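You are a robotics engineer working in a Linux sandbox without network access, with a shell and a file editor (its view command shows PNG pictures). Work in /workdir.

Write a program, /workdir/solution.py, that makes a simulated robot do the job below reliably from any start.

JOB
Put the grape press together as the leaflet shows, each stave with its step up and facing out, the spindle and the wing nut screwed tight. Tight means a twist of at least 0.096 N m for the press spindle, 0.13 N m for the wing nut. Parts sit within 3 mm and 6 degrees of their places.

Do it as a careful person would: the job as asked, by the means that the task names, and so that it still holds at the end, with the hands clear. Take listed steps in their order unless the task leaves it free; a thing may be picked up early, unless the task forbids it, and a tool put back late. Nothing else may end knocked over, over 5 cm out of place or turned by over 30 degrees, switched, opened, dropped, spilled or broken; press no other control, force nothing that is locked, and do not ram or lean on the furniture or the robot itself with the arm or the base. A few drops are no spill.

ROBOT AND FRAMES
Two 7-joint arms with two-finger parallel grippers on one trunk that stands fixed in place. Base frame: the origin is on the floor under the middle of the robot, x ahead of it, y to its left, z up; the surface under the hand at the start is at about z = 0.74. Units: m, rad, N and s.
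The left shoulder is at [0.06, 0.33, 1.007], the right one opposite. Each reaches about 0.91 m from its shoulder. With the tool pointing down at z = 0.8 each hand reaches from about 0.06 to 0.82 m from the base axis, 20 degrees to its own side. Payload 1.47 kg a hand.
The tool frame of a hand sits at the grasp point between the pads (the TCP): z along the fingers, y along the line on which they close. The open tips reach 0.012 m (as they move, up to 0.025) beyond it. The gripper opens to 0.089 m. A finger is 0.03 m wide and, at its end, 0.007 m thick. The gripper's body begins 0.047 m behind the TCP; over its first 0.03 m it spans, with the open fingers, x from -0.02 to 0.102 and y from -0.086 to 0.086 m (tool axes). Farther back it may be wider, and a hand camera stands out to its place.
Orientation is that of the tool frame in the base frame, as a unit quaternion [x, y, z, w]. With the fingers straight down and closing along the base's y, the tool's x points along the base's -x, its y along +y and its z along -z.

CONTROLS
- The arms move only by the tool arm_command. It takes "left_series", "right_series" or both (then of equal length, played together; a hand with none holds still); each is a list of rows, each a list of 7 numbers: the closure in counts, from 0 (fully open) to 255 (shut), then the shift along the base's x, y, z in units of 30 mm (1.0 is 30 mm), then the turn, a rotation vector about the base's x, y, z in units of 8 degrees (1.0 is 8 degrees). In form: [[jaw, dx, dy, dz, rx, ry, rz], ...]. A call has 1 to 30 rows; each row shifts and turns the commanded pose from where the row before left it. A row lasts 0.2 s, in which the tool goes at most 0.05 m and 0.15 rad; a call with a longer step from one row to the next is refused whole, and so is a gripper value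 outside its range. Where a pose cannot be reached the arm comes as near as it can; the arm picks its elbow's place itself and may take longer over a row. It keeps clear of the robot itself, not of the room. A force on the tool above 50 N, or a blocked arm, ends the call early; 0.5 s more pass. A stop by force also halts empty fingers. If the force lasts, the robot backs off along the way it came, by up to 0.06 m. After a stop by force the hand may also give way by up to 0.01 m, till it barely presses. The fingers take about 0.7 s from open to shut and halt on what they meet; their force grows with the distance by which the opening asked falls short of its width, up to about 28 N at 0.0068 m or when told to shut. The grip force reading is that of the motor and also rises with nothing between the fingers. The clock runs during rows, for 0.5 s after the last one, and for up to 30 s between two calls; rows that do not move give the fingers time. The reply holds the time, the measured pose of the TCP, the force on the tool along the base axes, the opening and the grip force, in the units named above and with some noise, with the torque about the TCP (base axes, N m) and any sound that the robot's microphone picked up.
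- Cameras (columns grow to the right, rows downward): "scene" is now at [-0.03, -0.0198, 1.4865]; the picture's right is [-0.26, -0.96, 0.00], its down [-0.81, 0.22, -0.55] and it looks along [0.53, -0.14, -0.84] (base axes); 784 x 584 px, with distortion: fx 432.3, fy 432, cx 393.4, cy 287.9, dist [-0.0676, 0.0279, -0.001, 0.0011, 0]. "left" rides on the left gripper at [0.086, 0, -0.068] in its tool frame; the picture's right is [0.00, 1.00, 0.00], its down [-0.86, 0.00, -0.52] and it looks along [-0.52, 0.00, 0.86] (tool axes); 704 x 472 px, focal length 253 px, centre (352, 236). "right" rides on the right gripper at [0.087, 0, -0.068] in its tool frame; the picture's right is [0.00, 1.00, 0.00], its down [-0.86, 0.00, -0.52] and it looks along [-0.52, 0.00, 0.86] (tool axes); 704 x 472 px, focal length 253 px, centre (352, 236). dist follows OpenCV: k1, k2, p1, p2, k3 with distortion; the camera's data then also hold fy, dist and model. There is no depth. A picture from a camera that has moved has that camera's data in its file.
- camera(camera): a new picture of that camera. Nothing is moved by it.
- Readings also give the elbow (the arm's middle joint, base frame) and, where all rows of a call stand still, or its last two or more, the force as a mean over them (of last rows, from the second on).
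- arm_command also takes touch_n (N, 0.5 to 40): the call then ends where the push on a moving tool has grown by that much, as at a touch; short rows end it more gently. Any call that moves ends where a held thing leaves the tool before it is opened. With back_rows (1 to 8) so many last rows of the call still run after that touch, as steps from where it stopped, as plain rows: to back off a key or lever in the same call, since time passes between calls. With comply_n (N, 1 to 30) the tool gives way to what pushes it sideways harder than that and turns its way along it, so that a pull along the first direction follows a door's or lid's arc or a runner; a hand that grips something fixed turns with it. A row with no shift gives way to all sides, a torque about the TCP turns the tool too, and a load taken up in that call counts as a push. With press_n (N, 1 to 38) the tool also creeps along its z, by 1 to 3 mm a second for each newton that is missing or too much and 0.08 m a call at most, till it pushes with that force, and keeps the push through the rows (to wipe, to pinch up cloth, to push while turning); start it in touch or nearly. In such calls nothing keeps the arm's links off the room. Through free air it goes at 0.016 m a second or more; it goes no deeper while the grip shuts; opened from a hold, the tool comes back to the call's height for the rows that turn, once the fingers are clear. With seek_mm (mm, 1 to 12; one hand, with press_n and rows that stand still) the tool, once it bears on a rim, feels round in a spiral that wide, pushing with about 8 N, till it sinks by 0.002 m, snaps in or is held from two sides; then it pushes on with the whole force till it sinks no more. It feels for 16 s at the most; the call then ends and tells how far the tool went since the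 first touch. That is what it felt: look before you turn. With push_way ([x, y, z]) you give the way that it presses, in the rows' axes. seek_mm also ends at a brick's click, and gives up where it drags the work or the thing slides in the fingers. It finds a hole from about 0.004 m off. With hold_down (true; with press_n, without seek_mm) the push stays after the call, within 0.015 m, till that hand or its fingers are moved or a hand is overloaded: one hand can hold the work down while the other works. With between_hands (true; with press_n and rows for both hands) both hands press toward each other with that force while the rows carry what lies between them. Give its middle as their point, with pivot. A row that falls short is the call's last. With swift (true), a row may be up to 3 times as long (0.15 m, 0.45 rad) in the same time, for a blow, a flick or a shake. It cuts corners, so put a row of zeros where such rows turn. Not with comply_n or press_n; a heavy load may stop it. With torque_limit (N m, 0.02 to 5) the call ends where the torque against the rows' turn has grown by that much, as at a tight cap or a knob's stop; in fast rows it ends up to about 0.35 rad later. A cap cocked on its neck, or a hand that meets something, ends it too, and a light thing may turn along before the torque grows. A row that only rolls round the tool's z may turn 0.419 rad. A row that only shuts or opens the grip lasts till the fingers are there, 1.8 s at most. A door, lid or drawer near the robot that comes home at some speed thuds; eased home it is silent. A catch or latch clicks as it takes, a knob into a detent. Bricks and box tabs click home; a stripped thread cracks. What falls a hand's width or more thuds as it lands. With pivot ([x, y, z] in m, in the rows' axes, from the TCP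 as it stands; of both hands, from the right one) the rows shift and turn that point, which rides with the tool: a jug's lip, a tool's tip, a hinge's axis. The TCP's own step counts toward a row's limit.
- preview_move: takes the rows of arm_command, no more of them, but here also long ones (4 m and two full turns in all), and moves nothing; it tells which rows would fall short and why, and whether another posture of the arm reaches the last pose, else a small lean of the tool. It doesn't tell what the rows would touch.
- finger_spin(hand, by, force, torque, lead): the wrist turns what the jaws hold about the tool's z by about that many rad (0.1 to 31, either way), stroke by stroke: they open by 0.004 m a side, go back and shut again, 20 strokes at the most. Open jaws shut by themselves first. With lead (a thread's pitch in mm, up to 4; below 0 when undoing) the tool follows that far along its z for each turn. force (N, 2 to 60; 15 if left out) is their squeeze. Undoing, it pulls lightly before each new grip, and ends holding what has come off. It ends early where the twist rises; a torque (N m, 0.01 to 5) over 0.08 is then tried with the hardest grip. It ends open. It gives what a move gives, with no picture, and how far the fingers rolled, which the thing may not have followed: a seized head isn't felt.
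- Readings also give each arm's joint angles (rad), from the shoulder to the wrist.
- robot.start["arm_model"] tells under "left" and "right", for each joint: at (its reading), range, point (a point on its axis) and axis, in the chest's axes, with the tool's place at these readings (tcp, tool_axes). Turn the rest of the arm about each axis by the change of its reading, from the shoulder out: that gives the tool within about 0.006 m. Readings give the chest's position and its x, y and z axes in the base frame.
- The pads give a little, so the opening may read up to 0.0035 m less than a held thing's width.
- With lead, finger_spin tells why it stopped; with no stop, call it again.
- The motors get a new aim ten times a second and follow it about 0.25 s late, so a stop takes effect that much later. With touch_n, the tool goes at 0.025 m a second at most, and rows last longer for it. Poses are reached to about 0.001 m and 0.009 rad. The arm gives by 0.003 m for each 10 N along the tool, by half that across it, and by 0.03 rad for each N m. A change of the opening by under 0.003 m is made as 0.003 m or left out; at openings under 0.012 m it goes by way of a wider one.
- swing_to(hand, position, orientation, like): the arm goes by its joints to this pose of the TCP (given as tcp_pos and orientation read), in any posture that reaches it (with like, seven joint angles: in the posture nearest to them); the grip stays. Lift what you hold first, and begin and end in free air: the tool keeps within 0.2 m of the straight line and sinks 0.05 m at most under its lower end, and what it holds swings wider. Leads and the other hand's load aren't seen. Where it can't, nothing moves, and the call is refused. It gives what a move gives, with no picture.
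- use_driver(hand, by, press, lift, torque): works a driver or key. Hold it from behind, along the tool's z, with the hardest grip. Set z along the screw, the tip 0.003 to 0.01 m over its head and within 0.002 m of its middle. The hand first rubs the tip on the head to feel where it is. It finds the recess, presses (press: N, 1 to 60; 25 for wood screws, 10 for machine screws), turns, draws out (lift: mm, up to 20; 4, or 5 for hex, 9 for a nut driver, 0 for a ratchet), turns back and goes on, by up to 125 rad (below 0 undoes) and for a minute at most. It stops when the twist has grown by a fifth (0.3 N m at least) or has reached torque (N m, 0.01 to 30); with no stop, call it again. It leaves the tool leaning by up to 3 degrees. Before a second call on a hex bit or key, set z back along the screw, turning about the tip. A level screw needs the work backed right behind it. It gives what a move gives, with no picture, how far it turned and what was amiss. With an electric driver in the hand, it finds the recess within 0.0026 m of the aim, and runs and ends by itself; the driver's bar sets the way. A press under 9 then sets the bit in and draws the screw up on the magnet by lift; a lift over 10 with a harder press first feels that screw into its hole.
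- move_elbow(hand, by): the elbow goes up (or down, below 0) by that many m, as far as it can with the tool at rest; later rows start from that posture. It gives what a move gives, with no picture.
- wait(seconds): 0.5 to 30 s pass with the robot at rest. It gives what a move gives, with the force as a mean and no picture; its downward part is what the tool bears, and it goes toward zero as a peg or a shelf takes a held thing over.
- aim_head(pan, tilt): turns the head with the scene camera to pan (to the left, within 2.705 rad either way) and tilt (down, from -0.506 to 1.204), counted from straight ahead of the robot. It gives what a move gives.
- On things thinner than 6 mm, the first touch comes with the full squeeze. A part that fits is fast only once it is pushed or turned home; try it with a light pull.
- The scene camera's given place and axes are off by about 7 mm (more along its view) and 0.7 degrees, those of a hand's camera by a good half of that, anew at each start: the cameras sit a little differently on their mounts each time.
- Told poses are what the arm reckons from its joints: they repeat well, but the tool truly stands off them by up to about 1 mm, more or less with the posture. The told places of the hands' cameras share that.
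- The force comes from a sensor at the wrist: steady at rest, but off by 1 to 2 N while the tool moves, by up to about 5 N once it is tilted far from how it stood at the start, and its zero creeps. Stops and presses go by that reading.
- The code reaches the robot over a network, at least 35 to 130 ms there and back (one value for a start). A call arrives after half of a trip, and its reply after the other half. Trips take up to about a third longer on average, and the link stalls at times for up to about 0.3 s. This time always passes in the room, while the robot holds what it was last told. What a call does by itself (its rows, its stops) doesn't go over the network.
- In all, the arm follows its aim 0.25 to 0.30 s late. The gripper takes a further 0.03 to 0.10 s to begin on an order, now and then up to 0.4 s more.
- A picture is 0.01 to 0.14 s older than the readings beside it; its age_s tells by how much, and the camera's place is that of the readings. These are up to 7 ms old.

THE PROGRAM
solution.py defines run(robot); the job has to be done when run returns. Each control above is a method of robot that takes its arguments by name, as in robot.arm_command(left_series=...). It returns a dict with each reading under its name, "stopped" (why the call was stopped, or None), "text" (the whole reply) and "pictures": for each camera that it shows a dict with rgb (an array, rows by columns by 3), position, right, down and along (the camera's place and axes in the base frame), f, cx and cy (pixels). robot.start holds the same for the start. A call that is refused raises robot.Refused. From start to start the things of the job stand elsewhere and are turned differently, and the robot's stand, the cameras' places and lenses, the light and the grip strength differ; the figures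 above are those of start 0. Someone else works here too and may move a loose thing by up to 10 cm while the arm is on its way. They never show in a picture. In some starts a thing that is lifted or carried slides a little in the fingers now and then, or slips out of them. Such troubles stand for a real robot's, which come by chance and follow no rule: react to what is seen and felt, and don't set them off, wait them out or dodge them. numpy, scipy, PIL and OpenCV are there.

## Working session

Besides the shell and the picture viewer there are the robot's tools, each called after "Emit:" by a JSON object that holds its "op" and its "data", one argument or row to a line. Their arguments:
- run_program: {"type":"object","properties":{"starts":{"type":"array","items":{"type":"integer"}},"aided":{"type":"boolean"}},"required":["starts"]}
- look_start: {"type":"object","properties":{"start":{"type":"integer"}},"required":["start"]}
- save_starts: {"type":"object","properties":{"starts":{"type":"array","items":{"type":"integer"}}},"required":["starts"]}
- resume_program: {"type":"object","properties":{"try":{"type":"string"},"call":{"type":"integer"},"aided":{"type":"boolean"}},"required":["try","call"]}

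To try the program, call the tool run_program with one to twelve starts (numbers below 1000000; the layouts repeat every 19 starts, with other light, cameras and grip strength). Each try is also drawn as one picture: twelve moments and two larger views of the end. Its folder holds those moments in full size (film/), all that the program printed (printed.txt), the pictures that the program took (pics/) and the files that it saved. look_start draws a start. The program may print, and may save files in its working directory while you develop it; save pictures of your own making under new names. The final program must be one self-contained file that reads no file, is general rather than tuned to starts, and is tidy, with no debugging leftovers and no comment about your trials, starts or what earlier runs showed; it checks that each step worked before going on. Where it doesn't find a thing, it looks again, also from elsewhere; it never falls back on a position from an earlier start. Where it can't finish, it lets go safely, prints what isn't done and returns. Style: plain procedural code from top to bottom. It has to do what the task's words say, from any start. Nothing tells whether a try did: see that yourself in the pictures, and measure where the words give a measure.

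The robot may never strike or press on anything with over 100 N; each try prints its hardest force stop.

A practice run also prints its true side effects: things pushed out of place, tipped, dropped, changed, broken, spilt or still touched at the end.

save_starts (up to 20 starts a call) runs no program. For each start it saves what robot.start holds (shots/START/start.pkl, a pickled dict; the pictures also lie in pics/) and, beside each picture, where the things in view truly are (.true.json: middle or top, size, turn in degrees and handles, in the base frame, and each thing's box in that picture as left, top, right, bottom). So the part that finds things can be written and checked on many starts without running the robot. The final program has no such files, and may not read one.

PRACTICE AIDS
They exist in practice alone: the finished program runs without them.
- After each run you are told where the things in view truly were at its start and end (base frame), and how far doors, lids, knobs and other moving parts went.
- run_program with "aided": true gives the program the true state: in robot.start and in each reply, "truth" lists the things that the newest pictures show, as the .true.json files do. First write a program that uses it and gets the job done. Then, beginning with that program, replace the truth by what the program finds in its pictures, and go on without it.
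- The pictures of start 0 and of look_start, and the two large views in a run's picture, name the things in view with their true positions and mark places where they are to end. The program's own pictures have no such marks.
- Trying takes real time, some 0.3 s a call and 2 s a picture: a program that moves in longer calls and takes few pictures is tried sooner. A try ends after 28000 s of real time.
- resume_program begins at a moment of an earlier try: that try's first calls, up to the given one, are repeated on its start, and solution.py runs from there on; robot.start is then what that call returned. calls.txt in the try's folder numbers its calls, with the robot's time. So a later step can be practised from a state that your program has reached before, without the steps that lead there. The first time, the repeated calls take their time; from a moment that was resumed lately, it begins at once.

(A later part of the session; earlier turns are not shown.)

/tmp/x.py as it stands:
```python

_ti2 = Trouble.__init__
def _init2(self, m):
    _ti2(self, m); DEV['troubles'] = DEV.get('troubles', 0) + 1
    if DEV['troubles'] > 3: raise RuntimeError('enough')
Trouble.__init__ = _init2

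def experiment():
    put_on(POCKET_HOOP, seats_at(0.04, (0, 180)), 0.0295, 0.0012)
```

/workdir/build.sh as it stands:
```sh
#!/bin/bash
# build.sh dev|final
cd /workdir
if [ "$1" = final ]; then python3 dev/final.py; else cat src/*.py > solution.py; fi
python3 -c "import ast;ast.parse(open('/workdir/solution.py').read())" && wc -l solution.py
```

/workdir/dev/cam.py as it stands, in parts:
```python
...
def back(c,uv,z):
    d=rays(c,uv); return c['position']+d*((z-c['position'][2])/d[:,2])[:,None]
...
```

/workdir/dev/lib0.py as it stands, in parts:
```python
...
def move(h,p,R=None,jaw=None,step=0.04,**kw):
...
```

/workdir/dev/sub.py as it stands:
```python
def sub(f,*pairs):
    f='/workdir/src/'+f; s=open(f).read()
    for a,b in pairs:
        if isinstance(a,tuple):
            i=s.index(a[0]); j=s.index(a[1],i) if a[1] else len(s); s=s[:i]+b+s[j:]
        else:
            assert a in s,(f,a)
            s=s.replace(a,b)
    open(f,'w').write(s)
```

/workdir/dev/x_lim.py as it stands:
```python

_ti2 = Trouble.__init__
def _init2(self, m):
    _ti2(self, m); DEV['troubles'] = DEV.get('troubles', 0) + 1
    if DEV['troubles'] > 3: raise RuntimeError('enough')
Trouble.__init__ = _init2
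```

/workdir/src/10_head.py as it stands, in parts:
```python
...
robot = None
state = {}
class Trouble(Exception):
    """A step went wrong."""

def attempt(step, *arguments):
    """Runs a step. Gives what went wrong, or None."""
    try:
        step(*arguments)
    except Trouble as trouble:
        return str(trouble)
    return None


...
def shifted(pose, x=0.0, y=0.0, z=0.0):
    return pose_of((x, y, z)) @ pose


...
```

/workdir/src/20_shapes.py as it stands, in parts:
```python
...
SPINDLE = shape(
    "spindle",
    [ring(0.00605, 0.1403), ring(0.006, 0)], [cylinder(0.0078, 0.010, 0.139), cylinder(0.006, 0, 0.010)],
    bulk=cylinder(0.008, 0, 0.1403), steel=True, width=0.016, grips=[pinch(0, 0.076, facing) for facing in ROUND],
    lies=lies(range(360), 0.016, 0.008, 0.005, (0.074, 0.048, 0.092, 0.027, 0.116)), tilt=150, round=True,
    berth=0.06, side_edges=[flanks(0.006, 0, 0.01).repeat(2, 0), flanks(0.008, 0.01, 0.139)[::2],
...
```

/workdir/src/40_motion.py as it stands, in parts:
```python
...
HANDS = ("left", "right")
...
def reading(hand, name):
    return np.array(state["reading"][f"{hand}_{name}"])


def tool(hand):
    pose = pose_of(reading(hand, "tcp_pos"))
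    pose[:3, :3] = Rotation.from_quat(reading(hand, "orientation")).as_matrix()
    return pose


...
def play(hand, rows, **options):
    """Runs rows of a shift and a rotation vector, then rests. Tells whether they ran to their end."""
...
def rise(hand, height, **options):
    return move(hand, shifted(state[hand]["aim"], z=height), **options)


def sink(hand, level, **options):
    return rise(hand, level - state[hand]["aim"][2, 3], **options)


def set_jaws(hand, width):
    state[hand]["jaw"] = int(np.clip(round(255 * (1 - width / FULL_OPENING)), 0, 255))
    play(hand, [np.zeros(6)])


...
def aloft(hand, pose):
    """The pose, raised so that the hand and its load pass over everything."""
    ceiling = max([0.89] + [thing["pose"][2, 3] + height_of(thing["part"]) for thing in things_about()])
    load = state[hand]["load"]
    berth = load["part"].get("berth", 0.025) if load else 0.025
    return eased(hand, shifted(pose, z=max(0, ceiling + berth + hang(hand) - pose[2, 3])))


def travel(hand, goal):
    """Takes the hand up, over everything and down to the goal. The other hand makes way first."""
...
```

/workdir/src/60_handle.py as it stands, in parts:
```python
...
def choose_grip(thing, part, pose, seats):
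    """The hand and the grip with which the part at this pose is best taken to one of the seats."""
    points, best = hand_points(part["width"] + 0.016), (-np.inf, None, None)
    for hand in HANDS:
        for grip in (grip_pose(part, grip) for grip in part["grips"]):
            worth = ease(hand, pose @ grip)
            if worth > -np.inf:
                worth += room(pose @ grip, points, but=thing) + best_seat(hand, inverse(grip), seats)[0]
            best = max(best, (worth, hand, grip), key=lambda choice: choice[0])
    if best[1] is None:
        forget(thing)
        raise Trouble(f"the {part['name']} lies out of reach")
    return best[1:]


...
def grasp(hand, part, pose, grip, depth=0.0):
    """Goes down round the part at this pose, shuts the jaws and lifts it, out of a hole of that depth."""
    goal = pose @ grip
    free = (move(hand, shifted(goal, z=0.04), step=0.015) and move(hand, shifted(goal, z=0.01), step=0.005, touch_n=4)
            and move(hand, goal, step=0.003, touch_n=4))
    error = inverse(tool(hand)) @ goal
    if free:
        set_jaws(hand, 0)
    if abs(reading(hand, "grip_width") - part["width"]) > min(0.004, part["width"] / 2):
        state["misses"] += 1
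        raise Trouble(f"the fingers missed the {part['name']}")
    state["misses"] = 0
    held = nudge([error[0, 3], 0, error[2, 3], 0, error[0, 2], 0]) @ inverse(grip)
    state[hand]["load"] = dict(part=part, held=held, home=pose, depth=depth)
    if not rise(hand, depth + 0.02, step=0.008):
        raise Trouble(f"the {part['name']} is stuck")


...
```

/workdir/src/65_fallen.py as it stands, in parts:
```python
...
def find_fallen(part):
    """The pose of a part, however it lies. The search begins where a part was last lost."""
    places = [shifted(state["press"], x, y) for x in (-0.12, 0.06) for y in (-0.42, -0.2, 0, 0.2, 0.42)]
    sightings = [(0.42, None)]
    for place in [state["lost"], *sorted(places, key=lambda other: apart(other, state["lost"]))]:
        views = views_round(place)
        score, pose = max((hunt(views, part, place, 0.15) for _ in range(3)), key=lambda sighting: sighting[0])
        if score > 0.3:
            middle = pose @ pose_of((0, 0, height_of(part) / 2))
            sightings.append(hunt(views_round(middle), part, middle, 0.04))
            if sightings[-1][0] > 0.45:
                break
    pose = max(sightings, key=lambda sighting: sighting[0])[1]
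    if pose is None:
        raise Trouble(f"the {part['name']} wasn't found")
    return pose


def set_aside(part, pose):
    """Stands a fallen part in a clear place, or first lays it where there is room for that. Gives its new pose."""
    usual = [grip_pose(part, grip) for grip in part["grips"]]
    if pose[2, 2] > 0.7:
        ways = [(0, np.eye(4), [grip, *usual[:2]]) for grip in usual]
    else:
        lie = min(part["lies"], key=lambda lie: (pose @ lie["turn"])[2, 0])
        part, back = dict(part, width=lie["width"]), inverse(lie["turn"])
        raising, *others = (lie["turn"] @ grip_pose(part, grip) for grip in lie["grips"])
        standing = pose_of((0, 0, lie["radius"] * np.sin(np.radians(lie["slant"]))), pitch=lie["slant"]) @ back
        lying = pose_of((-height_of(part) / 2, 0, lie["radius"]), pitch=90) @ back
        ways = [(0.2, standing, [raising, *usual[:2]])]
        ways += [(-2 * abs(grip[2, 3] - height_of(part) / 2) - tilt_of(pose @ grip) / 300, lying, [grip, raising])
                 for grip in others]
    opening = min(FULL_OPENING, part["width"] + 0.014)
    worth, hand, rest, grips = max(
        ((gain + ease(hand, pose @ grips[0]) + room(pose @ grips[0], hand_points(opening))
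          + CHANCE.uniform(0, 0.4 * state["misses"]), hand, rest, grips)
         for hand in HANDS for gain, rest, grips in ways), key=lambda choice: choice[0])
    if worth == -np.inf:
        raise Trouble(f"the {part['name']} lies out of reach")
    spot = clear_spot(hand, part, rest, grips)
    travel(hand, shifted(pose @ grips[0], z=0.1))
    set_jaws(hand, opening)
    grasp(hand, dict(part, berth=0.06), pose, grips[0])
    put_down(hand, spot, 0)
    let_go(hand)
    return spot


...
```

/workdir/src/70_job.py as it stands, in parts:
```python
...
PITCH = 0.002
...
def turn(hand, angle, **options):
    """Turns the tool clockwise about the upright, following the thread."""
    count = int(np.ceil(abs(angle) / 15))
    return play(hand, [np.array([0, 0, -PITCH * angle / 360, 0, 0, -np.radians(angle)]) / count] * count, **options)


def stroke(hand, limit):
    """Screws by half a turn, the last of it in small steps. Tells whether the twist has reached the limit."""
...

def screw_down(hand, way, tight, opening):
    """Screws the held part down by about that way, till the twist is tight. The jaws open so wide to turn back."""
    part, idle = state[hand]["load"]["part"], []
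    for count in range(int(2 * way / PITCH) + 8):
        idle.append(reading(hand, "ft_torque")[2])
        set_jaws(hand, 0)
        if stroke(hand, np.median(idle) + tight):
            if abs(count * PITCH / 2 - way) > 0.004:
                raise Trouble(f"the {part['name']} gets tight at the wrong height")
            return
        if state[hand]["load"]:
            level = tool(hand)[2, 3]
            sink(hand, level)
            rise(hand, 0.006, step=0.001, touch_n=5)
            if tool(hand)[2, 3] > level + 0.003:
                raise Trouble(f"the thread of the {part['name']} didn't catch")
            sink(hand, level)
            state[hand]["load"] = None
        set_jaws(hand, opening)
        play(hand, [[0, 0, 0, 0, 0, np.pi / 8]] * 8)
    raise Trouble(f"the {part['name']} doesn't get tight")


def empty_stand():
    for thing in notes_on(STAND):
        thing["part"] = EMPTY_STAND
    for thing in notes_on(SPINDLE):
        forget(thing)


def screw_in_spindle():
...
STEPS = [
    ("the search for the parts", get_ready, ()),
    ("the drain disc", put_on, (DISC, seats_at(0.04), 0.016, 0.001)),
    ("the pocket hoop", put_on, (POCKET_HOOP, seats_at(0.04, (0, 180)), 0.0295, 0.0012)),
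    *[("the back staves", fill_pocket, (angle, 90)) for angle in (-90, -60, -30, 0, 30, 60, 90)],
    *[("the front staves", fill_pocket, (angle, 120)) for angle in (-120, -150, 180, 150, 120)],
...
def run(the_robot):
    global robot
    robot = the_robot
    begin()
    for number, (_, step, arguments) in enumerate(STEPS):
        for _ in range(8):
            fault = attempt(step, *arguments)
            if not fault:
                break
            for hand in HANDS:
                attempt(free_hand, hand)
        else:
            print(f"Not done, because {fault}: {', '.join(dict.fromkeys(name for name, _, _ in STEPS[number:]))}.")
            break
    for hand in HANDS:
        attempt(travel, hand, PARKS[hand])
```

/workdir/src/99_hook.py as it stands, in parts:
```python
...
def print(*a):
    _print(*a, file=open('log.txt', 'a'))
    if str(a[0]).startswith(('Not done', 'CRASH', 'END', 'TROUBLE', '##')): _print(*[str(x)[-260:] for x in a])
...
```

```bash
cd /workdir && grep -h "## hunt.* block " runs/04*/log.txt | cut -c1-90 | head -8; python3 - <<'E'
exec(open('/workdir/dev/sub.py').read())
sub('10_head.py',
('''def attempt(step, *arguments):''','''class Missing(Trouble):
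    """A fallen part isn't to be had."""


def attempt(step, *arguments):'''),
('''        return str(trouble)''','''        return trouble'''))
sub('60_handle.py',
('''    free = (move(hand, shifted(goal, z=0.04), step=0.015) and move(hand, shifted(goal, z=0.01), step=0.005, touch_n=4)
            and move(hand, goal, step=0.003, touch_n=4))
''','''    free = all(move(hand, shifted(goal, z=height), step=step, touch_n=force)
               for height, step, force in ((0.04, 0.015, 8), (0.01, 0.005, 4), (0, 0.003, 4)))
'''))
sub('65_fallen.py',
('''    sightings = [(0.42, None)]
''','''    least = 0.42 if part is SPINDLE else 0.5
    sightings = [(least, None)]
'''),
('''        if score > 0.3:''','''        if score > least - 0.12:'''),
('''> 0.45:''','''> 0.52:'''),
('''        raise Trouble(f"the {part['name']} wasn't found")''','''        raise Missing(f"the {part['name']} wasn't found")'''),
('''        raise Trouble(f"the {part['name']} lies out of reach")''','''        raise Missing(f"the {part['name']} lies out of reach")'''),
('''    travel(hand, shifted(pose @ grips[0], z=0.1))
''','''    travel(hand, aloft(hand, shifted(pose @ grips[0], z=0.1)))
'''))
sub('70_job.py',
(('''def screw_down(''','''def empty_stand'''),
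'''def caught(hand):
    """Tells by a light pull whether the thread holds the part. If not, the part is turned back and set on again."""
    level = tool(hand)[2, 3]
    sink(hand, level)
    rise(hand, 0.006, step=0.001, touch_n=5)
    if tool(hand)[2, 3] < level + 0.003:
        sink(hand, level)
        return True
    turn(hand, -180)
    sink(hand, level - 0.003, step=0.001, touch_n=4)
    return False


def screw_down(hand, way, tight, opening):
    """Screws the held part down by about that way, till the twist is tight. The jaws open so wide to turn back."""
    part, idle, vain = state[hand]["load"]["part"], [], 0
    for count in range(int(2 * way / PITCH) + 10):
        idle.append(reading(hand, "ft_torque")[2])
        set_jaws(hand, 0)
        if stroke(hand, np.median(idle) + tight):
            if abs((count - vain) * PITCH / 2 - way) > 0.004:
                raise Trouble(f"the {part['name']} gets tight at the wrong height")
            return
        if state[hand]["load"] and not caught(hand):
            vain += 1
            if vain == 3:
                raise Trouble(f"the thread of the {part['name']} didn't catch")
            continue
        state[hand]["load"] = None
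        set_jaws(hand, opening)
        play(hand, [[0, 0, 0, 0, 0, np.pi / 8]] * 8)
    raise Trouble(f"the {part['name']} doesn't get tight")


'''),
(('''        for _ in range(8):
            fault = attempt''','''            print(f"Not done'''),
'''        patience = 8
        while patience > 0:
            fault = attempt(step, *arguments)
            if not fault:
                break
            patience -= 4 if isinstance(fault, Missing) else 1
            for hand in HANDS:
                attempt(free_hand, hand)
        else:
'''))
E
cat > dev/x_sp.py <<'E'

_set_in3 = set_in
def set_in(hand, goal, entry, *a, **k):
    return _set_in3(hand, shifted(goal, z=0.002) if not entry else goal, entry, *a, **k)
def experiment():
    screw_in_spindle()
E
cat dev/x_lim.py dev/x_sp.py > /tmp/x.py; python3 dev/resume.py 053_start197 c575 /tmp/x.py; awk 'length>120' src/[1-8]*.py
```

```text
## hunt v448 block [456.3 90.8 765.7|-104.9 t89.6] 0.70 z0.01
## hunt v457 block [483.6 83.9 766.1|75.6 t89.8] 0.70 z-0.00
## hunt v487 block [457.7 -302.7 740.1|-94.3 t1.0] 0.78 z1.00
## hunt v496 block [455.9 -303.3 740.8|128.4 t3.4] 0.77 z1.00
## hunt v447 block [411.8 357.7 741.6|-46.1 t3.8] 0.78 z1.00
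## hunt v456 block [413.7 356.3 741.6|165.9 t8.6] 0.76 z0.99
## hunt v486 block [441.2 289.9 754.0|27.0 t30.9] 0.69 z0.86
## hunt v495 block [441.7 289.5 753.9|78.4 t32.7] 0.69 z0.84
053_start197 (575, 16, '16 the spindle ')
```

Emit:
{"op": "resume_program", "data": {
  "try": "053_start197",
  "call": 575
}}

```text
start 197: the program ran to its end; ended at 1318 s after 71 calls; force stops 0; side effects: none; picture: runs/054_start197/film.png
truly, at the start (base frame, m): press base middle [0.549, -0.09, 0.774], turned -90.0 degrees; drain disc middle [0.41, -0.57, 0.748], turned 0.0 degrees; pocket hoop middle [0.594, -0.325, 0.751], turned -90.0 degrees; oak stave middle [0.685, 0.349, 0.798], turned -100.0 degrees; oak stave middle [0.676, 0.3, 0.798], turned -100.0 degrees; oak stave middle [0.667, 0.251, 0.798], turned -100.0 degrees; oak stave middle [0.658, 0.202, 0.798], turned -100.0 degrees; oak stave middle [0.649, 0.153, 0.798], turned -100.0 degrees; oak stave middle [0.64, 0.103, 0.798], turned -100.0 degrees; oak stave middle [0.744, 0.339, 0.798], turned -100.0 degrees; oak stave middle [0.735, 0.289, 0.798], turned -100.0 degrees; oak stave middle [0.726, 0.24, 0.798], turned -100.0 degrees; oak stave middle [0.717, 0.191, 0.798], turned -100.0 degrees; oak stave middle [0.708, 0.142, 0.798], turned -100.0 degrees; oak stave middle [0.699, 0.093, 0.798], turned -100.0 degrees; top hoop middle [0.509, 0.133, 0.75], turned 174.0 degrees
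truly, at the end (base frame, m): press base middle [0.549, -0.09, 0.774], turned -90.0 degrees; drain disc middle [0.563, -0.09, 0.788], turned 83.0 degrees; pocket hoop middle [0.561, -0.091, 0.791], turned -90.0 degrees; oak stave middle [0.524, -0.155, 0.832], turned -30.0 degrees; oak stave middle [0.625, -0.054, 0.832], turned 120.0 degrees; oak stave middle [0.636, -0.091, 0.832], turned 90.0 degrees; oak stave middle [0.625, -0.128, 0.832], turned 60.0 degrees; oak stave middle [0.598, -0.155, 0.832], turned 30.0 degrees; oak stave middle [0.562, -0.164, 0.832], turned 0.0 degrees; oak stave middle [0.525, -0.027, 0.832], turned -151.0 degrees; oak stave middle [0.497, -0.054, 0.832], turned -121.0 degrees; oak stave middle [0.487, -0.091, 0.832], turned -90.0 degrees; oak stave middle [0.497, -0.128, 0.832], turned -60.0 degrees; oak stave middle [0.561, -0.017, 0.832], turned -180.0 degrees; oak stave middle [0.599, -0.027, 0.832], turned 150.0 degrees; top hoop middle [0.561, -0.091, 0.877], turned 142.0 degrees
END calls 646 cpu 2
```

```bash
cd /workdir; awk '/set_in/{n=1} n' runs/054_start197/log.txt | cut -c1-160 | head -22; tail -8 runs/054_start197/log.txt | cut -c1-160
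```

```text
 c590 1203 r screw_in_spindle/set_in [560.2 -88.9 907.0|164.8 t0.2] F[-0.1, 0.4, -2.0] T[-0.04, -0.03, 0.02] w16.1 
 c591 1204 r screw_in_spindle/set_in [560.4 -90.0 906.9|164.8 t0.2] F[0.1, 0.5, -1.8] T[-0.06, 0.0, 0.01] w16.1 
 c592 1207 r sink/rise [561.1 -89.8 898.3|164.8 t0.3] F[0.2, 0.6, -2.2] T[-0.05, -0.08, 0.01] w16.1 ['stopped in row 11 (right hand): TOUCH']
 c593 1208 r sink/rise [561.1 -89.8 898.3|164.8 t0.2] F[-0.5, 0.3, -0.1] T[-0.06, -0.04, 0.01] w16.1 
  SET spindle right calls 4 off [-0.3  0.1 -1.1]
 c594 1210 r screw_down/set_jaws [561.1 -89.8 898.3|164.8 t0.2] F[-0.3, 0.4, 0.1] T[-0.06, -0.03, 0.01] w16.1 
 c595 1213 r stroke/turn [562.7 -90.2 897.3|-15.7 t0.3] F[3.4, 1.3, 0.0] T[-0.14, -0.16, 0.03] w16.1 
 c596 1215 r sink/rise [562.7 -90.2 897.3|-15.7 t0.3] F[4.3, 1.8, -1.6] T[-0.1, -0.17, 0.02] w16.1 
 c597 1216 r caught/rise [562.7 -90.2 897.3|-16.1 t0.3] F[3.5, 1.8, -2.6] T[-0.07, -0.04, 0.02] w16.1 ['stopped in row 4 (right hand): TOUCH']
 c598 1217 r sink/rise [562.6 -90.2 897.3|-15.7 t0.3] F[5.2, 1.9, -3.5] T[-0.07, -0.19, 0.0] w16.1 
 c599 1219 r screw_down/set_jaws [562.7 -90.2 897.3|-16.0 t0.3] F[-0.2, 0.5, 0.0] T[-0.07, -0.05, 0.01] w30.4 
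 c600 1222 r screw_in_spindle/screw_down [560.8 -89.9 897.5|164.7 t0.3] F[-0.2, 0.7, 0.0] T[-0.08, -0.05, 0.02] w30.4 
 c601 1223 r screw_down/set_jaws [560.8 -89.8 897.5|164.6 t0.3] F[-0.1, 1.1, 0.0] T[-0.06, -0.06, 0.01] w16.1 
 c602 1227 r stroke/turn [562.9 -90.2 896.7|-15.5 t0.3] F[3.6, 1.3, -0.1] T[-0.11, -0.22, 0.03] w16.1 
 c603 1229 r screw_down/set_jaws [563.0 -90.1 896.7|-15.7 t0.3] F[-0.3, 0.5, -0.2] T[-0.07, -0.06, 0.02] w30.4 
 c604 1231 r screw_in_spindle/screw_down [560.7 -90.2 896.4|164.7 t0.3] F[-0.3, 0.5, 0.0] T[-0.05, -0.05, 0.01] w30.4 
 c605 1233 r screw_down/set_jaws [560.8 -89.8 896.4|164.7 t0.3] F[0.8, 1.9, -0.1] T[-0.02, -0.01, 0.02] w16.1 
 c606 1236 r stroke/turn [562.9 -90.4 895.4|-15.5 t0.3] F[3.8, 2.0, -0.1] T[-0.09, -0.16, 0.02] w16.1 
 c607 1238 r screw_down/set_jaws [563.0 -90.4 895.4|-15.7 t0.3] F[-0.1, 0.6, 0.1] T[-0.07, -0.03, 0.01] w30.4 
 c608 1241 r screw_in_spindle/screw_down [560.9 -90.2 895.2|164.7 t0.2] F[0.0, 0.5, 0.1] T[-0.06, -0.01, 0.01] w30.4 
 c609 1243 r screw_down/set_jaws [561.0 -89.9 895.2|164.7 t0.3] F[0.4, 1.5, -0.1] T[-0.04, -0.02, 0.02] w16.1 
 c610 1246 r stroke/turn [562.6 -90.2 894.4|-15.7 t0.4] F[3.9, 1.8, -0.1] T[-0.11, -0.21, 0.02] w16.1 
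 c640 1309 r stroke/turn [562.3 -89.2 887.4|50.1 t0.3] F[0.4, 0.2, -0.1] T[-0.03, -0.04, 0.16] w15.6 
 c641 1311 r stroke/turn [562.3 -89.2 887.4|45.8 t0.5] F[2.8, 0.2, 0.0] T[0.01, -0.05, 0.18] w15.6 
 c642 1312 r let_go/set_jaws [562.1 -89.0 887.3|45.8 t0.5] F[0.1, 0.3, 0.1] T[-0.02, 0.0, 0.02] w26.0 
 c643 1314 r let_go/rise [561.9 -89.3 912.7|45.8 t0.5] F[0.1, 0.3, -0.1] T[-0.02, 0.01, 0.01] w26.0 
 c644 1314 l travel/swing [299.9 360.0 1100.1|0.1 t0.2] F[0.5, -0.3, 0.7] T[0.07, 0.06, 0.01] w14.0 
 c645 1316 r attempt/travel [561.6 -89.3 976.8|45.8 t0.5] F[0.1, 0.1, 0.2] T[0.01, 0.0, 0.01] w26.0 
 c646 1318 r travel/swing [300.0 -460.2 1100.1|0.1 t0.1] F[0.3, 0.3, 0.2] T[-0.02, 0.04, 0.02] w26.0 
END calls 646 cpu 2
```

```bash
cd /workdir && python3 - <<'E'
exec(open('/workdir/dev/sub.py').read())
sub('10_head.py',('''    except Trouble as trouble:''','''    except (Trouble, robot.Refused) as trouble:'''))
sub('70_job.py',
('''    for number, (_, step, arguments) in enumerate(STEPS):''','''    for number, (title, step, arguments) in enumerate(STEPS):'''),
('''            patience -= 4 if''','''            print(f"A setback with {title}: {fault}.")
            patience -= 4 if'''))
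E
./build.sh final && mkdir -p old/src_055 && cp src/* old/src_055/ && cp solution.py old/final_055.py && awk 'length>120' solution.py && python3 - <<'E'
import ast,builtins,dis,types
src=open('/workdir/solution.py').read(); g={}; exec(compile(src,'s','exec'),g)
def codes(c):
    yield c
    for k in c.co_consts:
        if isinstance(k,types.CodeType): yield from codes(k)
used={i.argval for c in codes(compile(src,'s','exec')) for i in dis.get_instructions(c) if i.opname in('LOAD_GLOBAL','LOAD_NAME')}
print('undefined',[n for n in used if n not in g and not hasattr(builtins,n)]); print('unused',[n for n in g if n not in used and not n.startswith('__')])
E
grep -n "open(\|truth\|pickle\|DEV" solution.py; tail -32 solution.py
```

```text
1544 solution.py
undefined []
unused ['run']

def begin():
    start = state["reading"] = robot.start
    slots = list(range(len(SLOTS)))
    state.update(loose=[], built=[], misses=0, slots=slots, rack=rack_with(slots))
    state["chest"] = pose_of(start["chest position"])
    for hand in HANDS:
        model = start["arm_model"][hand]
        state[hand] = dict(model=model, shoulder=carry(state["chest"], model["point"][0]), aim=tool(hand), jaw=0,
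                           camera=inverse(tool(hand)) @ told_camera(start["pictures"][hand]), mount=np.zeros(6),
                           table=0.74, load=None, due=None, settled=True)


def run(the_robot):
    global robot
    robot = the_robot
    begin()
    for number, (title, step, arguments) in enumerate(STEPS):
        patience = 8
        while patience > 0:
            fault = attempt(step, *arguments)
            if not fault:
                break
            print(f"A setback with {title}: {fault}.")
            patience -= 4 if isinstance(fault, Missing) else 1
            for hand in HANDS:
                attempt(free_hand, hand)
        else:
            print(f"Not done, because {fault}: {', '.join(dict.fromkeys(name for name, _, _ in STEPS[number:]))}.")
            break
    for hand in HANDS:
        attempt(travel, hand, PARKS[hand])
```

```bash
cd /workdir && wc -l solution.py && cmp solution.py old/final_055.py && echo same && ls runs | tail -3
```

```text
1544 solution.py
same
053_start204
053_start205
054_start197
```

Emit:
{"op": "run_program", "data": {
  "starts": [206,207,208,209,210,211,212,213,214,215]
}}

```text
start 206: the program ran to its end; ended at 1582 s after 785 calls; force stops 0; side effects: none; picture: runs/055_start206/film.png
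truly, at the start (base frame, m): press base middle [0.599, -0.04, 0.774], turned -90.0 degrees; drain disc middle [0.556, -0.49, 0.748], turned 42.0 degrees; pocket hoop middle [0.641, -0.28, 0.751], turned -87.0 degrees; oak stave middle [0.632, 0.402, 0.798], turned -93.0 degrees; oak stave middle [0.629, 0.352, 0.798], turned -93.0 degrees; oak stave middle [0.627, 0.302, 0.798], turned -93.0 degrees; oak stave middle [0.625, 0.252, 0.798], turned -93.0 degrees; oak stave middle [0.622, 0.202, 0.798], turned -93.0 degrees; oak stave middle [0.62, 0.152, 0.798], turned -93.0 degrees; oak stave middle [0.692, 0.399, 0.798], turned -93.0 degrees; oak stave middle [0.689, 0.349, 0.798], turned -93.0 degrees; oak stave middle [0.687, 0.299, 0.798], turned -93.0 degrees; oak stave middle [0.685, 0.249, 0.798], turned -93.0 degrees; oak stave middle [0.682, 0.199, 0.798], turned -93.0 degrees; oak stave middle [0.68, 0.149, 0.798], turned -93.0 degrees; top hoop middle [0.477, 0.238, 0.75], turned -178.0 degrees
truly, at the end (base frame, m): press base middle [0.599, -0.04, 0.774], turned -90.0 degrees; pocket hoop middle [0.611, -0.04, 0.791], turned -90.0 degrees; oak stave middle [0.648, 0.023, 0.832], turned 150.0 degrees; oak stave middle [0.675, -0.004, 0.832], turned 120.0 degrees; oak stave middle [0.685, -0.041, 0.832], turned 90.0 degrees; oak stave middle [0.675, -0.078, 0.832], turned 60.0 degrees; oak stave middle [0.648, -0.104, 0.832], turned 30.0 degrees; oak stave middle [0.612, -0.114, 0.832], turned 0.0 degrees; oak stave middle [0.575, 0.024, 0.832], turned -150.0 degrees; oak stave middle [0.547, -0.003, 0.832], turned -120.0 degrees; oak stave middle [0.537, -0.04, 0.832], turned -90.0 degrees; oak stave middle [0.547, -0.077, 0.832], turned -60.0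 degrees; oak stave middle [0.574, -0.105, 0.832], turned -30.0 degrees; oak stave middle [0.612, 0.033, 0.832], turned 180.0 degrees; top hoop middle [0.612, -0.039, 0.877], turned 150.0 degrees; pressing plate middle [0.611, -0.04, 0.824], turned -54.0 degrees

start 207: the program ran to its end; ended at 1405 s after 696 calls; force stops 0; side effects: none; picture: runs/055_start207/film.png
truly, at the start (base frame, m): press base middle [0.449, 0.01, 0.774], turned -90.0 degrees; drain disc middle [0.31, -0.423, 0.748], turned 157.0 degrees; pocket hoop middle [0.495, -0.24, 0.751], turned -90.0 degrees; oak stave middle [0.504, 0.43, 0.798], turned -87.0 degrees; oak stave middle [0.506, 0.38, 0.798], turned -87.0 degrees; oak stave middle [0.509, 0.331, 0.798], turned -87.0 degrees; oak stave middle [0.511, 0.281, 0.798], turned -87.0 degrees; oak stave middle [0.513, 0.231, 0.798], turned -87.0 degrees; oak stave middle [0.516, 0.181, 0.798], turned -87.0 degrees; oak stave middle [0.564, 0.433, 0.798], turned -87.0 degrees; oak stave middle [0.566, 0.383, 0.798], turned -87.0 degrees; oak stave middle [0.569, 0.333, 0.798], turned -87.0 degrees; oak stave middle [0.571, 0.283, 0.798], turned -87.0 degrees; oak stave middle [0.573, 0.233, 0.798], turned -87.0 degrees; oak stave middle [0.576, 0.184, 0.798], turned -87.0 degrees; top hoop middle [0.336, 0.233, 0.75], turned 97.0 degrees
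truly, at the end (base frame, m): press base middle [0.449, 0.01, 0.774], turned -90.0 degrees; pocket hoop middle [0.461, 0.011, 0.791], turned -90.0 degrees; oak stave middle [0.498, 0.075, 0.832], turned 150.0 degrees; oak stave middle [0.525, 0.048, 0.832], turned 120.0 degrees; oak stave middle [0.535, 0.011, 0.832], turned 90.0 degrees; oak stave middle [0.525, -0.026, 0.832], turned 60.0 degrees; oak stave middle [0.461, -0.063, 0.832], turned 0.0 degrees; oak stave middle [0.498, -0.054, 0.832], turned 30.0 degrees; oak stave middle [0.425, 0.075, 0.832], turned -150.0 degrees; oak stave middle [0.397, 0.047, 0.832], turned -120.0 degrees; oak stave middle [0.387, 0.011, 0.832], turned -90.0 degrees; oak stave middle [0.397, -0.026, 0.832], turned -60.0 degrees; oak stave middle [0.461, 0.084, 0.832], turned 180.0 degrees; oak stave middle [0.424, -0.053, 0.832], turned -30.0 degrees; top hoop middle [0.461, 0.012, 0.877], turned 7.0 degrees; pressing plate middle [0.462, 0.01, 0.824], turned -1.0 degrees
A setback with the drain disc: the drain disc is stuck.
A setback with the first block: the block slipped out of the fingers.

start 208: the program ran to its end; ended at 1510 s after 726 calls; force stops 0; side effects: none; picture: runs/055_start208/film.png
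truly, at the start (base frame, m): press base middle [0.549, -0.04, 0.774], turned -90.0 degrees; drain disc middle [0.4, -0.543, 0.748], turned 48.0 degrees; pocket hoop middle [0.59, -0.276, 0.751], turned -91.0 degrees; oak stave middle [0.7, 0.383, 0.798], turned -108.0 degrees; oak stave middle [0.685, 0.336, 0.798], turned -108.0 degrees; oak stave middle [0.67, 0.288, 0.798], turned -108.0 degrees; oak stave middle [0.654, 0.24, 0.798], turned -108.0 degrees; oak stave middle [0.639, 0.193, 0.798], turned -108.0 degrees; oak stave middle [0.623, 0.145, 0.798], turned -108.0 degrees; oak stave middle [0.757, 0.365, 0.798], turned -108.0 degrees; oak stave middle [0.742, 0.317, 0.798], turned -108.0 degrees; oak stave middle [0.727, 0.27, 0.798], turned -108.0 degrees; oak stave middle [0.711, 0.222, 0.798], turned -108.0 degrees; oak stave middle [0.696, 0.174, 0.798], turned -108.0 degrees; oak stave middle [0.68, 0.127, 0.798], turned -108.0 degrees; top hoop middle [0.458, 0.18, 0.75], turned -99.0 degrees
truly, at the end (base frame, m): press base middle [0.549, -0.04, 0.774], turned -90.0 degrees; pocket hoop middle [0.562, -0.04, 0.791], turned -90.0 degrees; oak stave middle [0.487, -0.04, 0.832], turned -90.0 degrees; oak stave middle [0.562, 0.033, 0.832], turned 180.0 degrees; oak stave middle [0.635, -0.04, 0.832], turned 90.0 degrees; oak stave middle [0.625, -0.077, 0.832], turned 60.0 degrees; oak stave middle [0.598, -0.104, 0.832], turned 30.0 degrees; oak stave middle [0.561, -0.114, 0.832], turned 0.0 degrees; oak stave middle [0.525, 0.024, 0.832], turned -151.0 degrees; oak stave middle [0.498, -0.004, 0.832], turned -121.0 degrees; oak stave middle [0.497, -0.078, 0.832], turned -60.0 degrees; oak stave middle [0.524, -0.105, 0.832], turned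 -30.0 degrees; oak stave middle [0.598, 0.024, 0.832], turned 150.0 degrees; oak stave middle [0.625, -0.004, 0.832], turned 120.0 degrees; top hoop middle [0.56, -0.04, 0.877], turned -132.0 degrees; pressing plate middle [0.561, -0.04, 0.824], turned 142.0 degrees
A setback with the pressing plate: the pressing plate slipped out of the fingers.
A setback with the pressing plate: the fingers missed the pressing plate.
A setback with the wing nut: the wing nut slipped out of the fingers.

start 209: the program ran to its end; ended at 1427 s after 702 calls; force stops 0; side effects: none; picture: runs/055_start209/film.png
truly, at the start (base frame, m): press base middle [0.499, -0.19, 0.774], turned -90.0 degrees; drain disc middle [0.357, -0.57, 0.748], turned 14.0 degrees; pocket hoop middle [0.545, -0.44, 0.751], turned -90.0 degrees; oak stave middle [0.539, 0.227, 0.798], turned -92.0 degrees; oak stave middle [0.538, 0.177, 0.798], turned -92.0 degrees; oak stave middle [0.536, 0.127, 0.798], turned -92.0 degrees; oak stave middle [0.534, 0.077, 0.798], turned -92.0 degrees; oak stave middle [0.532, 0.027, 0.798], turned -92.0 degrees; oak stave middle [0.53, -0.023, 0.798], turned -92.0 degrees; oak stave middle [0.599, 0.225, 0.798], turned -92.0 degrees; oak stave middle [0.598, 0.175, 0.798], turned -92.0 degrees; oak stave middle [0.596, 0.125, 0.798], turned -92.0 degrees; oak stave middle [0.594, 0.075, 0.798], turned -92.0 degrees; oak stave middle [0.592, 0.025, 0.798], turned -92.0 degrees; oak stave middle [0.59, -0.025, 0.798], turned -92.0 degrees; top hoop middle [0.373, 0.066, 0.75], turned -82.0 degrees
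truly, at the end (base frame, m): press base middle [0.499, -0.19, 0.774], turned -90.0 degrees; pocket hoop middle [0.512, -0.191, 0.791], turned -90.0 degrees; oak stave middle [0.439, -0.19, 0.832], turned -90.0 degrees; oak stave middle [0.512, -0.117, 0.832], turned 180.0 degrees; oak stave middle [0.549, -0.127, 0.832], turned 150.0 degrees; oak stave middle [0.586, -0.191, 0.832], turned 89.0 degrees; oak stave middle [0.549, -0.255, 0.832], turned 30.0 degrees; oak stave middle [0.512, -0.265, 0.832], turned 0.0 degrees; oak stave middle [0.476, -0.127, 0.832], turned -150.0 degrees; oak stave middle [0.449, -0.154, 0.832], turned -120.0 degrees; oak stave middle [0.448, -0.227, 0.832], turned -60.0 degrees; oak stave middle [0.475, -0.255, 0.832], turned -30.0 degrees; oak stave middle [0.576, -0.154, 0.832], turned 120.0 degrees; oak stave middle [0.576, -0.228, 0.832], turned 60.0 degrees; top hoop middle [0.51, -0.19, 0.877], turned -126.0 degrees; pressing plate middle [0.511, -0.189, 0.824], turned -18.0 degrees
A setback with the top hoop: the top hoop slipped out of the fingers.

start 210: the program ran to its end; ended at 1334 s after 640 calls; force stops 0; side effects: none; picture: runs/055_start210/film.png
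truly, at the start (base frame, m): press base middle [0.449, -0.14, 0.774], turned -90.0 degrees; drain disc middle [0.326, -0.671, 0.748], turned 149.0 degrees; pocket hoop middle [0.495, -0.39, 0.751], turned -90.0 degrees; oak stave middle [0.499, 0.313, 0.798], turned -96.0 degrees; oak stave middle [0.494, 0.264, 0.798], turned -96.0 degrees; oak stave middle [0.488, 0.214, 0.798], turned -96.0 degrees; oak stave middle [0.482, 0.164, 0.798], turned -96.0 degrees; oak stave middle [0.477, 0.115, 0.798], turned -96.0 degrees; oak stave middle [0.471, 0.065, 0.798], turned -96.0 degrees; oak stave middle [0.559, 0.307, 0.798], turned -96.0 degrees; oak stave middle [0.553, 0.257, 0.798], turned -96.0 degrees; oak stave middle [0.548, 0.207, 0.798], turned -96.0 degrees; oak stave middle [0.542, 0.158, 0.798], turned -96.0 degrees; oak stave middle [0.536, 0.108, 0.798], turned -96.0 degrees; oak stave middle [0.531, 0.058, 0.798], turned -96.0 degrees; top hoop middle [0.334, 0.073, 0.75], turned -86.0 degrees
truly, at the end (base frame, m): press base middle [0.449, -0.14, 0.774], turned -90.0 degrees; pocket hoop middle [0.461, -0.139, 0.791], turned -90.0 degrees; oak stave middle [0.398, -0.176, 0.832], turned -60.0 degrees; oak stave middle [0.461, -0.065, 0.832], turned 180.0 degrees; oak stave middle [0.526, -0.102, 0.832], turned 120.0 degrees; oak stave middle [0.535, -0.139, 0.832], turned 90.0 degrees; oak stave middle [0.499, -0.203, 0.832], turned 30.0 degrees; oak stave middle [0.461, -0.213, 0.832], turned 0.0 degrees; oak stave middle [0.424, -0.075, 0.832], turned -150.0 degrees; oak stave middle [0.397, -0.103, 0.832], turned -120.0 degrees; oak stave middle [0.387, -0.139, 0.832], turned -90.0 degrees; oak stave middle [0.424, -0.203, 0.832], turned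 -30.0 degrees; oak stave middle [0.499, -0.075, 0.832], turned 150.0 degrees; oak stave middle [0.526, -0.176, 0.832], turned 60.0 degrees; top hoop middle [0.462, -0.14, 0.877], turned -145.0 degrees; pressing plate middle [0.462, -0.139, 0.824], turned 52.0 degrees

start 211: the program ran to its end; ended at 1631 s after 800 calls; force stops 0; side effects: none; picture: runs/055_start211/film.png
truly, at the start (base frame, m): press base middle [0.599, -0.14, 0.774], turned -90.0 degrees; drain disc middle [0.44, -0.535, 0.748], turned 143.0 degrees; pocket hoop middle [0.635, -0.397, 0.751], turned -88.0 degrees; oak stave middle [0.654, 0.297, 0.798], turned -91.0 degrees; oak stave middle [0.653, 0.247, 0.798], turned -91.0 degrees; oak stave middle [0.652, 0.197, 0.798], turned -91.0 degrees; oak stave middle [0.651, 0.147, 0.798], turned -91.0 degrees; oak stave middle [0.649, 0.097, 0.798], turned -91.0 degrees; oak stave middle [0.648, 0.047, 0.798], turned -91.0 degrees; oak stave middle [0.714, 0.296, 0.798], turned -91.0 degrees; oak stave middle [0.713, 0.246, 0.798], turned -91.0 degrees; oak stave middle [0.712, 0.196, 0.798], turned -91.0 degrees; oak stave middle [0.71, 0.146, 0.798], turned -91.0 degrees; oak stave middle [0.709, 0.096, 0.798], turned -91.0 degrees; oak stave middle [0.708, 0.046, 0.798], turned -91.0 degrees; top hoop middle [0.5, 0.098, 0.75], turned -99.0 degrees
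truly, at the end (base frame, m): press base middle [0.599, -0.14, 0.774], turned -90.0 degrees; pocket hoop middle [0.613, -0.139, 0.791], turned -90.0 degrees; oak stave middle [0.649, -0.075, 0.832], turned 150.0 degrees; oak stave middle [0.676, -0.102, 0.832], turned 120.0 degrees; oak stave middle [0.686, -0.138, 0.832], turned 90.0 degrees; oak stave middle [0.649, -0.203, 0.832], turned 31.0 degrees; oak stave middle [0.676, -0.176, 0.832], turned 60.0 degrees; oak stave middle [0.613, -0.213, 0.832], turned 0.0 degrees; oak stave middle [0.549, -0.103, 0.832], turned -120.0 degrees; oak stave middle [0.539, -0.139, 0.832], turned -90.0 degrees; oak stave middle [0.549, -0.176, 0.832], turned -60.0 degrees; oak stave middle [0.612, -0.065, 0.832], turned -180.0 degrees; oak stave middle [0.576, -0.204, 0.832], turned -30.0 degrees; oak stave middle [0.576, -0.075, 0.832], turned -150.0 degrees; top hoop middle [0.611, -0.139, 0.877], turned -129.0 degrees; pressing plate middle [0.611, -0.139, 0.824], turned -51.0 degrees

start 212: the program ran to its end; ended at 1572 s after 759 calls; force stops 0; side effects: none; picture: runs/055_start212/film.png
truly, at the start (base frame, m): press base middle [0.48, -0.041, 0.774], turned -87.0 degrees; drain disc middle [0.382, -0.509, 0.748], turned 96.0 degrees; pocket hoop middle [0.536, -0.288, 0.751], turned -91.0 degrees; oak stave middle [0.535, 0.354, 0.798], turned -67.0 degrees; oak stave middle [0.555, 0.308, 0.798], turned -67.0 degrees; oak stave middle [0.574, 0.263, 0.798], turned -67.0 degrees; oak stave middle [0.594, 0.217, 0.798], turned -67.0 degrees; oak stave middle [0.614, 0.171, 0.798], turned -67.0 degrees; oak stave middle [0.634, 0.125, 0.798], turned -67.0 degrees; oak stave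 middle [0.59, 0.378, 0.798], turned -67.0 degrees; oak stave middle [0.61, 0.332, 0.798], turned -67.0 degrees; oak stave middle [0.63, 0.286, 0.798], turned -67.0 degrees; oak stave middle [0.649, 0.24, 0.798], turned -67.0 degrees; oak stave middle [0.669, 0.195, 0.798], turned -67.0 degrees; oak stave middle [0.689, 0.149, 0.798], turned -67.0 degrees; top hoop middle [0.393, 0.192, 0.75], turned -89.0 degrees
truly, at the end (base frame, m): press base middle [0.48, -0.041, 0.774], turned -87.0 degrees; pocket hoop middle [0.494, -0.04, 0.791], turned -87.0 degrees; oak stave middle [0.497, -0.114, 0.832], turned 3.0 degrees; oak stave middle [0.534, -0.102, 0.832], turned 33.0 degrees; oak stave middle [0.56, -0.074, 0.832], turned 63.0 degrees; oak stave middle [0.568, -0.036, 0.832], turned 93.0 degrees; oak stave middle [0.556, 0.001, 0.832], turned 122.0 degrees; oak stave middle [0.527, 0.026, 0.832], turned 153.0 degrees; oak stave middle [0.491, 0.034, 0.832], turned -177.0 degrees; oak stave middle [0.46, -0.105, 0.832], turned -28.0 degrees; oak stave middle [0.431, -0.079, 0.832], turned -58.0 degrees; oak stave middle [0.42, -0.043, 0.832], turned -88.0 degrees; oak stave middle [0.428, -0.006, 0.832], turned -118.0 degrees; oak stave middle [0.454, 0.023, 0.832], turned -148.0 degrees; top hoop middle [0.494, -0.041, 0.877], turned -158.0 degrees; pressing plate middle [0.492, -0.04, 0.824], turned -10.0 degrees

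start 213: the program ran to its end; ended at 1718 s after 816 calls; force stops 0; side effects: none; picture: runs/055_start213/film.png
truly, at the start (base frame, m): press base middle [0.449, -0.14, 0.774], turned -90.0 degrees; drain disc middle [0.313, -0.522, 0.748], turned 11.0 degrees; pocket hoop middle [0.493, -0.39, 0.751], turned -91.0 degrees; oak stave middle [0.54, 0.29, 0.798], turned -82.0 degrees; oak stave middle [0.547, 0.24, 0.798], turned -82.0 degrees; oak stave middle [0.554, 0.191, 0.798], turned -82.0 degrees; oak stave middle [0.561, 0.141, 0.798], turned -82.0 degrees; oak stave middle [0.569, 0.092, 0.798], turned -82.0 degrees; oak stave middle [0.576, 0.042, 0.798], turned -82.0 degrees; oak stave middle [0.599, 0.298, 0.798], turned -82.0 degrees; oak stave middle [0.606, 0.249, 0.798], turned -82.0 degrees; oak stave middle [0.613, 0.199, 0.798], turned -82.0 degrees; oak stave middle [0.621, 0.15, 0.798], turned -82.0 degrees; oak stave middle [0.628, 0.1, 0.798], turned -82.0 degrees; oak stave middle [0.635, 0.051, 0.798], turned -82.0 degrees; top hoop middle [0.352, 0.106, 0.75], turned -76.0 degrees
truly, at the end (base frame, m): press base middle [0.449, -0.14, 0.774], turned -90.0 degrees; pocket hoop middle [0.461, -0.139, 0.791], turned -90.0 degrees; oak stave middle [0.462, -0.066, 0.832], turned 180.0 degrees; oak stave middle [0.535, -0.14, 0.832], turned 90.0 degrees; oak stave middle [0.499, -0.076, 0.832], turned 150.0 degrees; oak stave middle [0.525, -0.177, 0.832], turned 60.0 degrees; oak stave middle [0.498, -0.204, 0.832], turned 30.0 degrees; oak stave middle [0.461, -0.214, 0.832], turned 0.0 degrees; oak stave middle [0.387, -0.139, 0.832], turned -91.0 degrees; oak stave middle [0.424, -0.203, 0.832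], turned -30.0 degrees; oak stave middle [0.397, -0.176, 0.832], turned -61.0 degrees; oak stave middle [0.398, -0.103, 0.832], turned -120.0 degrees; oak stave middle [0.425, -0.075, 0.832], turned -150.0 degrees; oak stave middle [0.526, -0.103, 0.832], turned 120.0 degrees; top hoop middle [0.461, -0.139, 0.877], turned -137.0 degrees; pressing plate middle [0.461, -0.14, 0.824], turned 6.0 degrees

start 214: the program ran to its end; ended at 2465 s after 1048 calls; force stops 0; side effects: none; picture: runs/055_start214/film.png
truly, at the start (base frame, m): press base middle [0.449, -0.14, 0.774], turned -90.0 degrees; drain disc middle [0.335, -0.63, 0.748], turned -147.0 degrees; pocket hoop middle [0.495, -0.39, 0.751], turned -90.0 degrees; oak stave middle [0.532, 0.268, 0.798], turned -92.0 degrees; oak stave middle [0.53, 0.218, 0.798], turned -92.0 degrees; oak stave middle [0.528, 0.168, 0.798], turned -92.0 degrees; oak stave middle [0.526, 0.118, 0.798], turned -92.0 degrees; oak stave middle [0.524, 0.068, 0.798], turned -92.0 degrees; oak stave middle [0.521, 0.018, 0.798], turned -92.0 degrees; oak stave middle [0.592, 0.266, 0.798], turned -92.0 degrees; oak stave middle [0.59, 0.216, 0.798], turned -92.0 degrees; oak stave middle [0.588, 0.166, 0.798], turned -92.0 degrees; oak stave middle [0.586, 0.116, 0.798], turned -92.0 degrees; oak stave middle [0.584, 0.066, 0.798], turned -92.0 degrees; oak stave middle [0.581, 0.016, 0.798], turned -92.0 degrees; top hoop middle [0.324, 0.099, 0.75], turned 169.0 degrees
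truly, at the end (base frame, m): press base middle [0.449, -0.14, 0.774], turned -90.0 degrees; pocket hoop middle [0.462, -0.139, 0.791], turned -90.0 degrees; oak stave middle [0.398, -0.175, 0.832], turned -60.0 degrees; oak stave middle [0.462, -0.066, 0.832], turned 180.0 degrees; oak stave middle [0.499, -0.075, 0.832], turned 150.0 degrees; oak stave middle [0.536, -0.14, 0.832], turned 90.0 degrees; oak stave middle [0.498, -0.203, 0.832], turned 30.0 degrees; oak stave middle [0.461, -0.213, 0.832], turned 0.0 degrees; oak stave middle [0.426, -0.074, 0.832], turned -151.0 degrees; oak stave middle [0.398, -0.102, 0.832], turned -120.0 degrees; oak stave middle [0.388, -0.139, 0.832], turned -90.0 degrees; oak stave middle [0.424, -0.203, 0.832], turned -30.0 degrees; oak stave middle [0.526, -0.102, 0.832], turned 120.0 degrees; oak stave middle [0.525, -0.177, 0.832], turned 60.0 degrees; top hoop middle [0.462, -0.14, 0.877], turned 91.0 degrees; pressing plate middle [0.461, -0.14, 0.824], turned -10.0 degrees
A setback with the spindle: the thread of the spindle didn't catch.
A setback with the spindle: the fingers missed the spindle.
A setback with the spindle: the fingers missed the spindle.

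start 215: the program ran to its end; ended at 1728 s after 865 calls; force stops 0; side effects: none; picture: runs/055_start215/film.png
truly, at the start (base frame, m): press base middle [0.549, -0.04, 0.774], turned -90.0 degrees; drain disc middle [0.387, -0.46, 0.748], turned -117.0 degrees; pocket hoop middle [0.592, -0.313, 0.751], turned -90.0 degrees; oak stave middle [0.584, 0.38, 0.798], turned -89.0 degrees; oak stave middle [0.584, 0.33, 0.798], turned -89.0 degrees; oak stave middle [0.585, 0.28, 0.798], turned -89.0 degrees; oak stave middle [0.586, 0.23, 0.798], turned -89.0 degrees; oak stave middle [0.586, 0.18, 0.798], turned -89.0 degrees; oak stave middle [0.587, 0.13, 0.798], turned -89.0 degrees; oak stave middle [0.644, 0.38, 0.798], turned -89.0 degrees; oak stave middle [0.644, 0.33, 0.798], turned -89.0 degrees; oak stave middle [0.645, 0.28, 0.798], turned -89.0 degrees; oak stave middle [0.646, 0.23, 0.798], turned -89.0 degrees; oak stave middle [0.646, 0.18, 0.798], turned -89.0 degrees; oak stave middle [0.647, 0.13, 0.798], turned -89.0 degrees; top hoop middle [0.447, 0.2, 0.75], turned -90.0 degrees
truly, at the end (base frame, m): press base middle [0.549, -0.04, 0.774], turned -90.0 degrees; pocket hoop middle [0.562, -0.04, 0.791], turned -90.0 degrees; oak stave middle [0.598, 0.023, 0.832], turned 150.0 degrees; oak stave middle [0.626, -0.004, 0.832], turned 120.0 degrees; oak stave middle [0.635, -0.041, 0.832], turned 90.0 degrees; oak stave middle [0.598, -0.104, 0.832], turned 30.0 degrees; oak stave middle [0.562, -0.114, 0.832], turned 0.0 degrees; oak stave middle [0.625, -0.078, 0.832], turned 59.0 degrees; oak stave middle [0.525, 0.024, 0.832], turned -151.0 degrees; oak stave middle [0.498, -0.004, 0.832], turned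 -120.0 degrees; oak stave middle [0.487, -0.04, 0.832], turned -90.0 degrees; oak stave middle [0.524, -0.104, 0.832], turned -30.0 degrees; oak stave middle [0.562, 0.033, 0.832], turned 180.0 degrees; oak stave middle [0.497, -0.077, 0.832], turned -60.0 degrees; top hoop middle [0.561, -0.039, 0.877], turned -121.0 degrees; pressing plate middle [0.561, -0.04, 0.824], turned -32.0 degrees
A setback with the pocket hoop: the pocket hoop slipped out of the fingers.
A setback with the front staves: the stave slipped out of the fingers.
```

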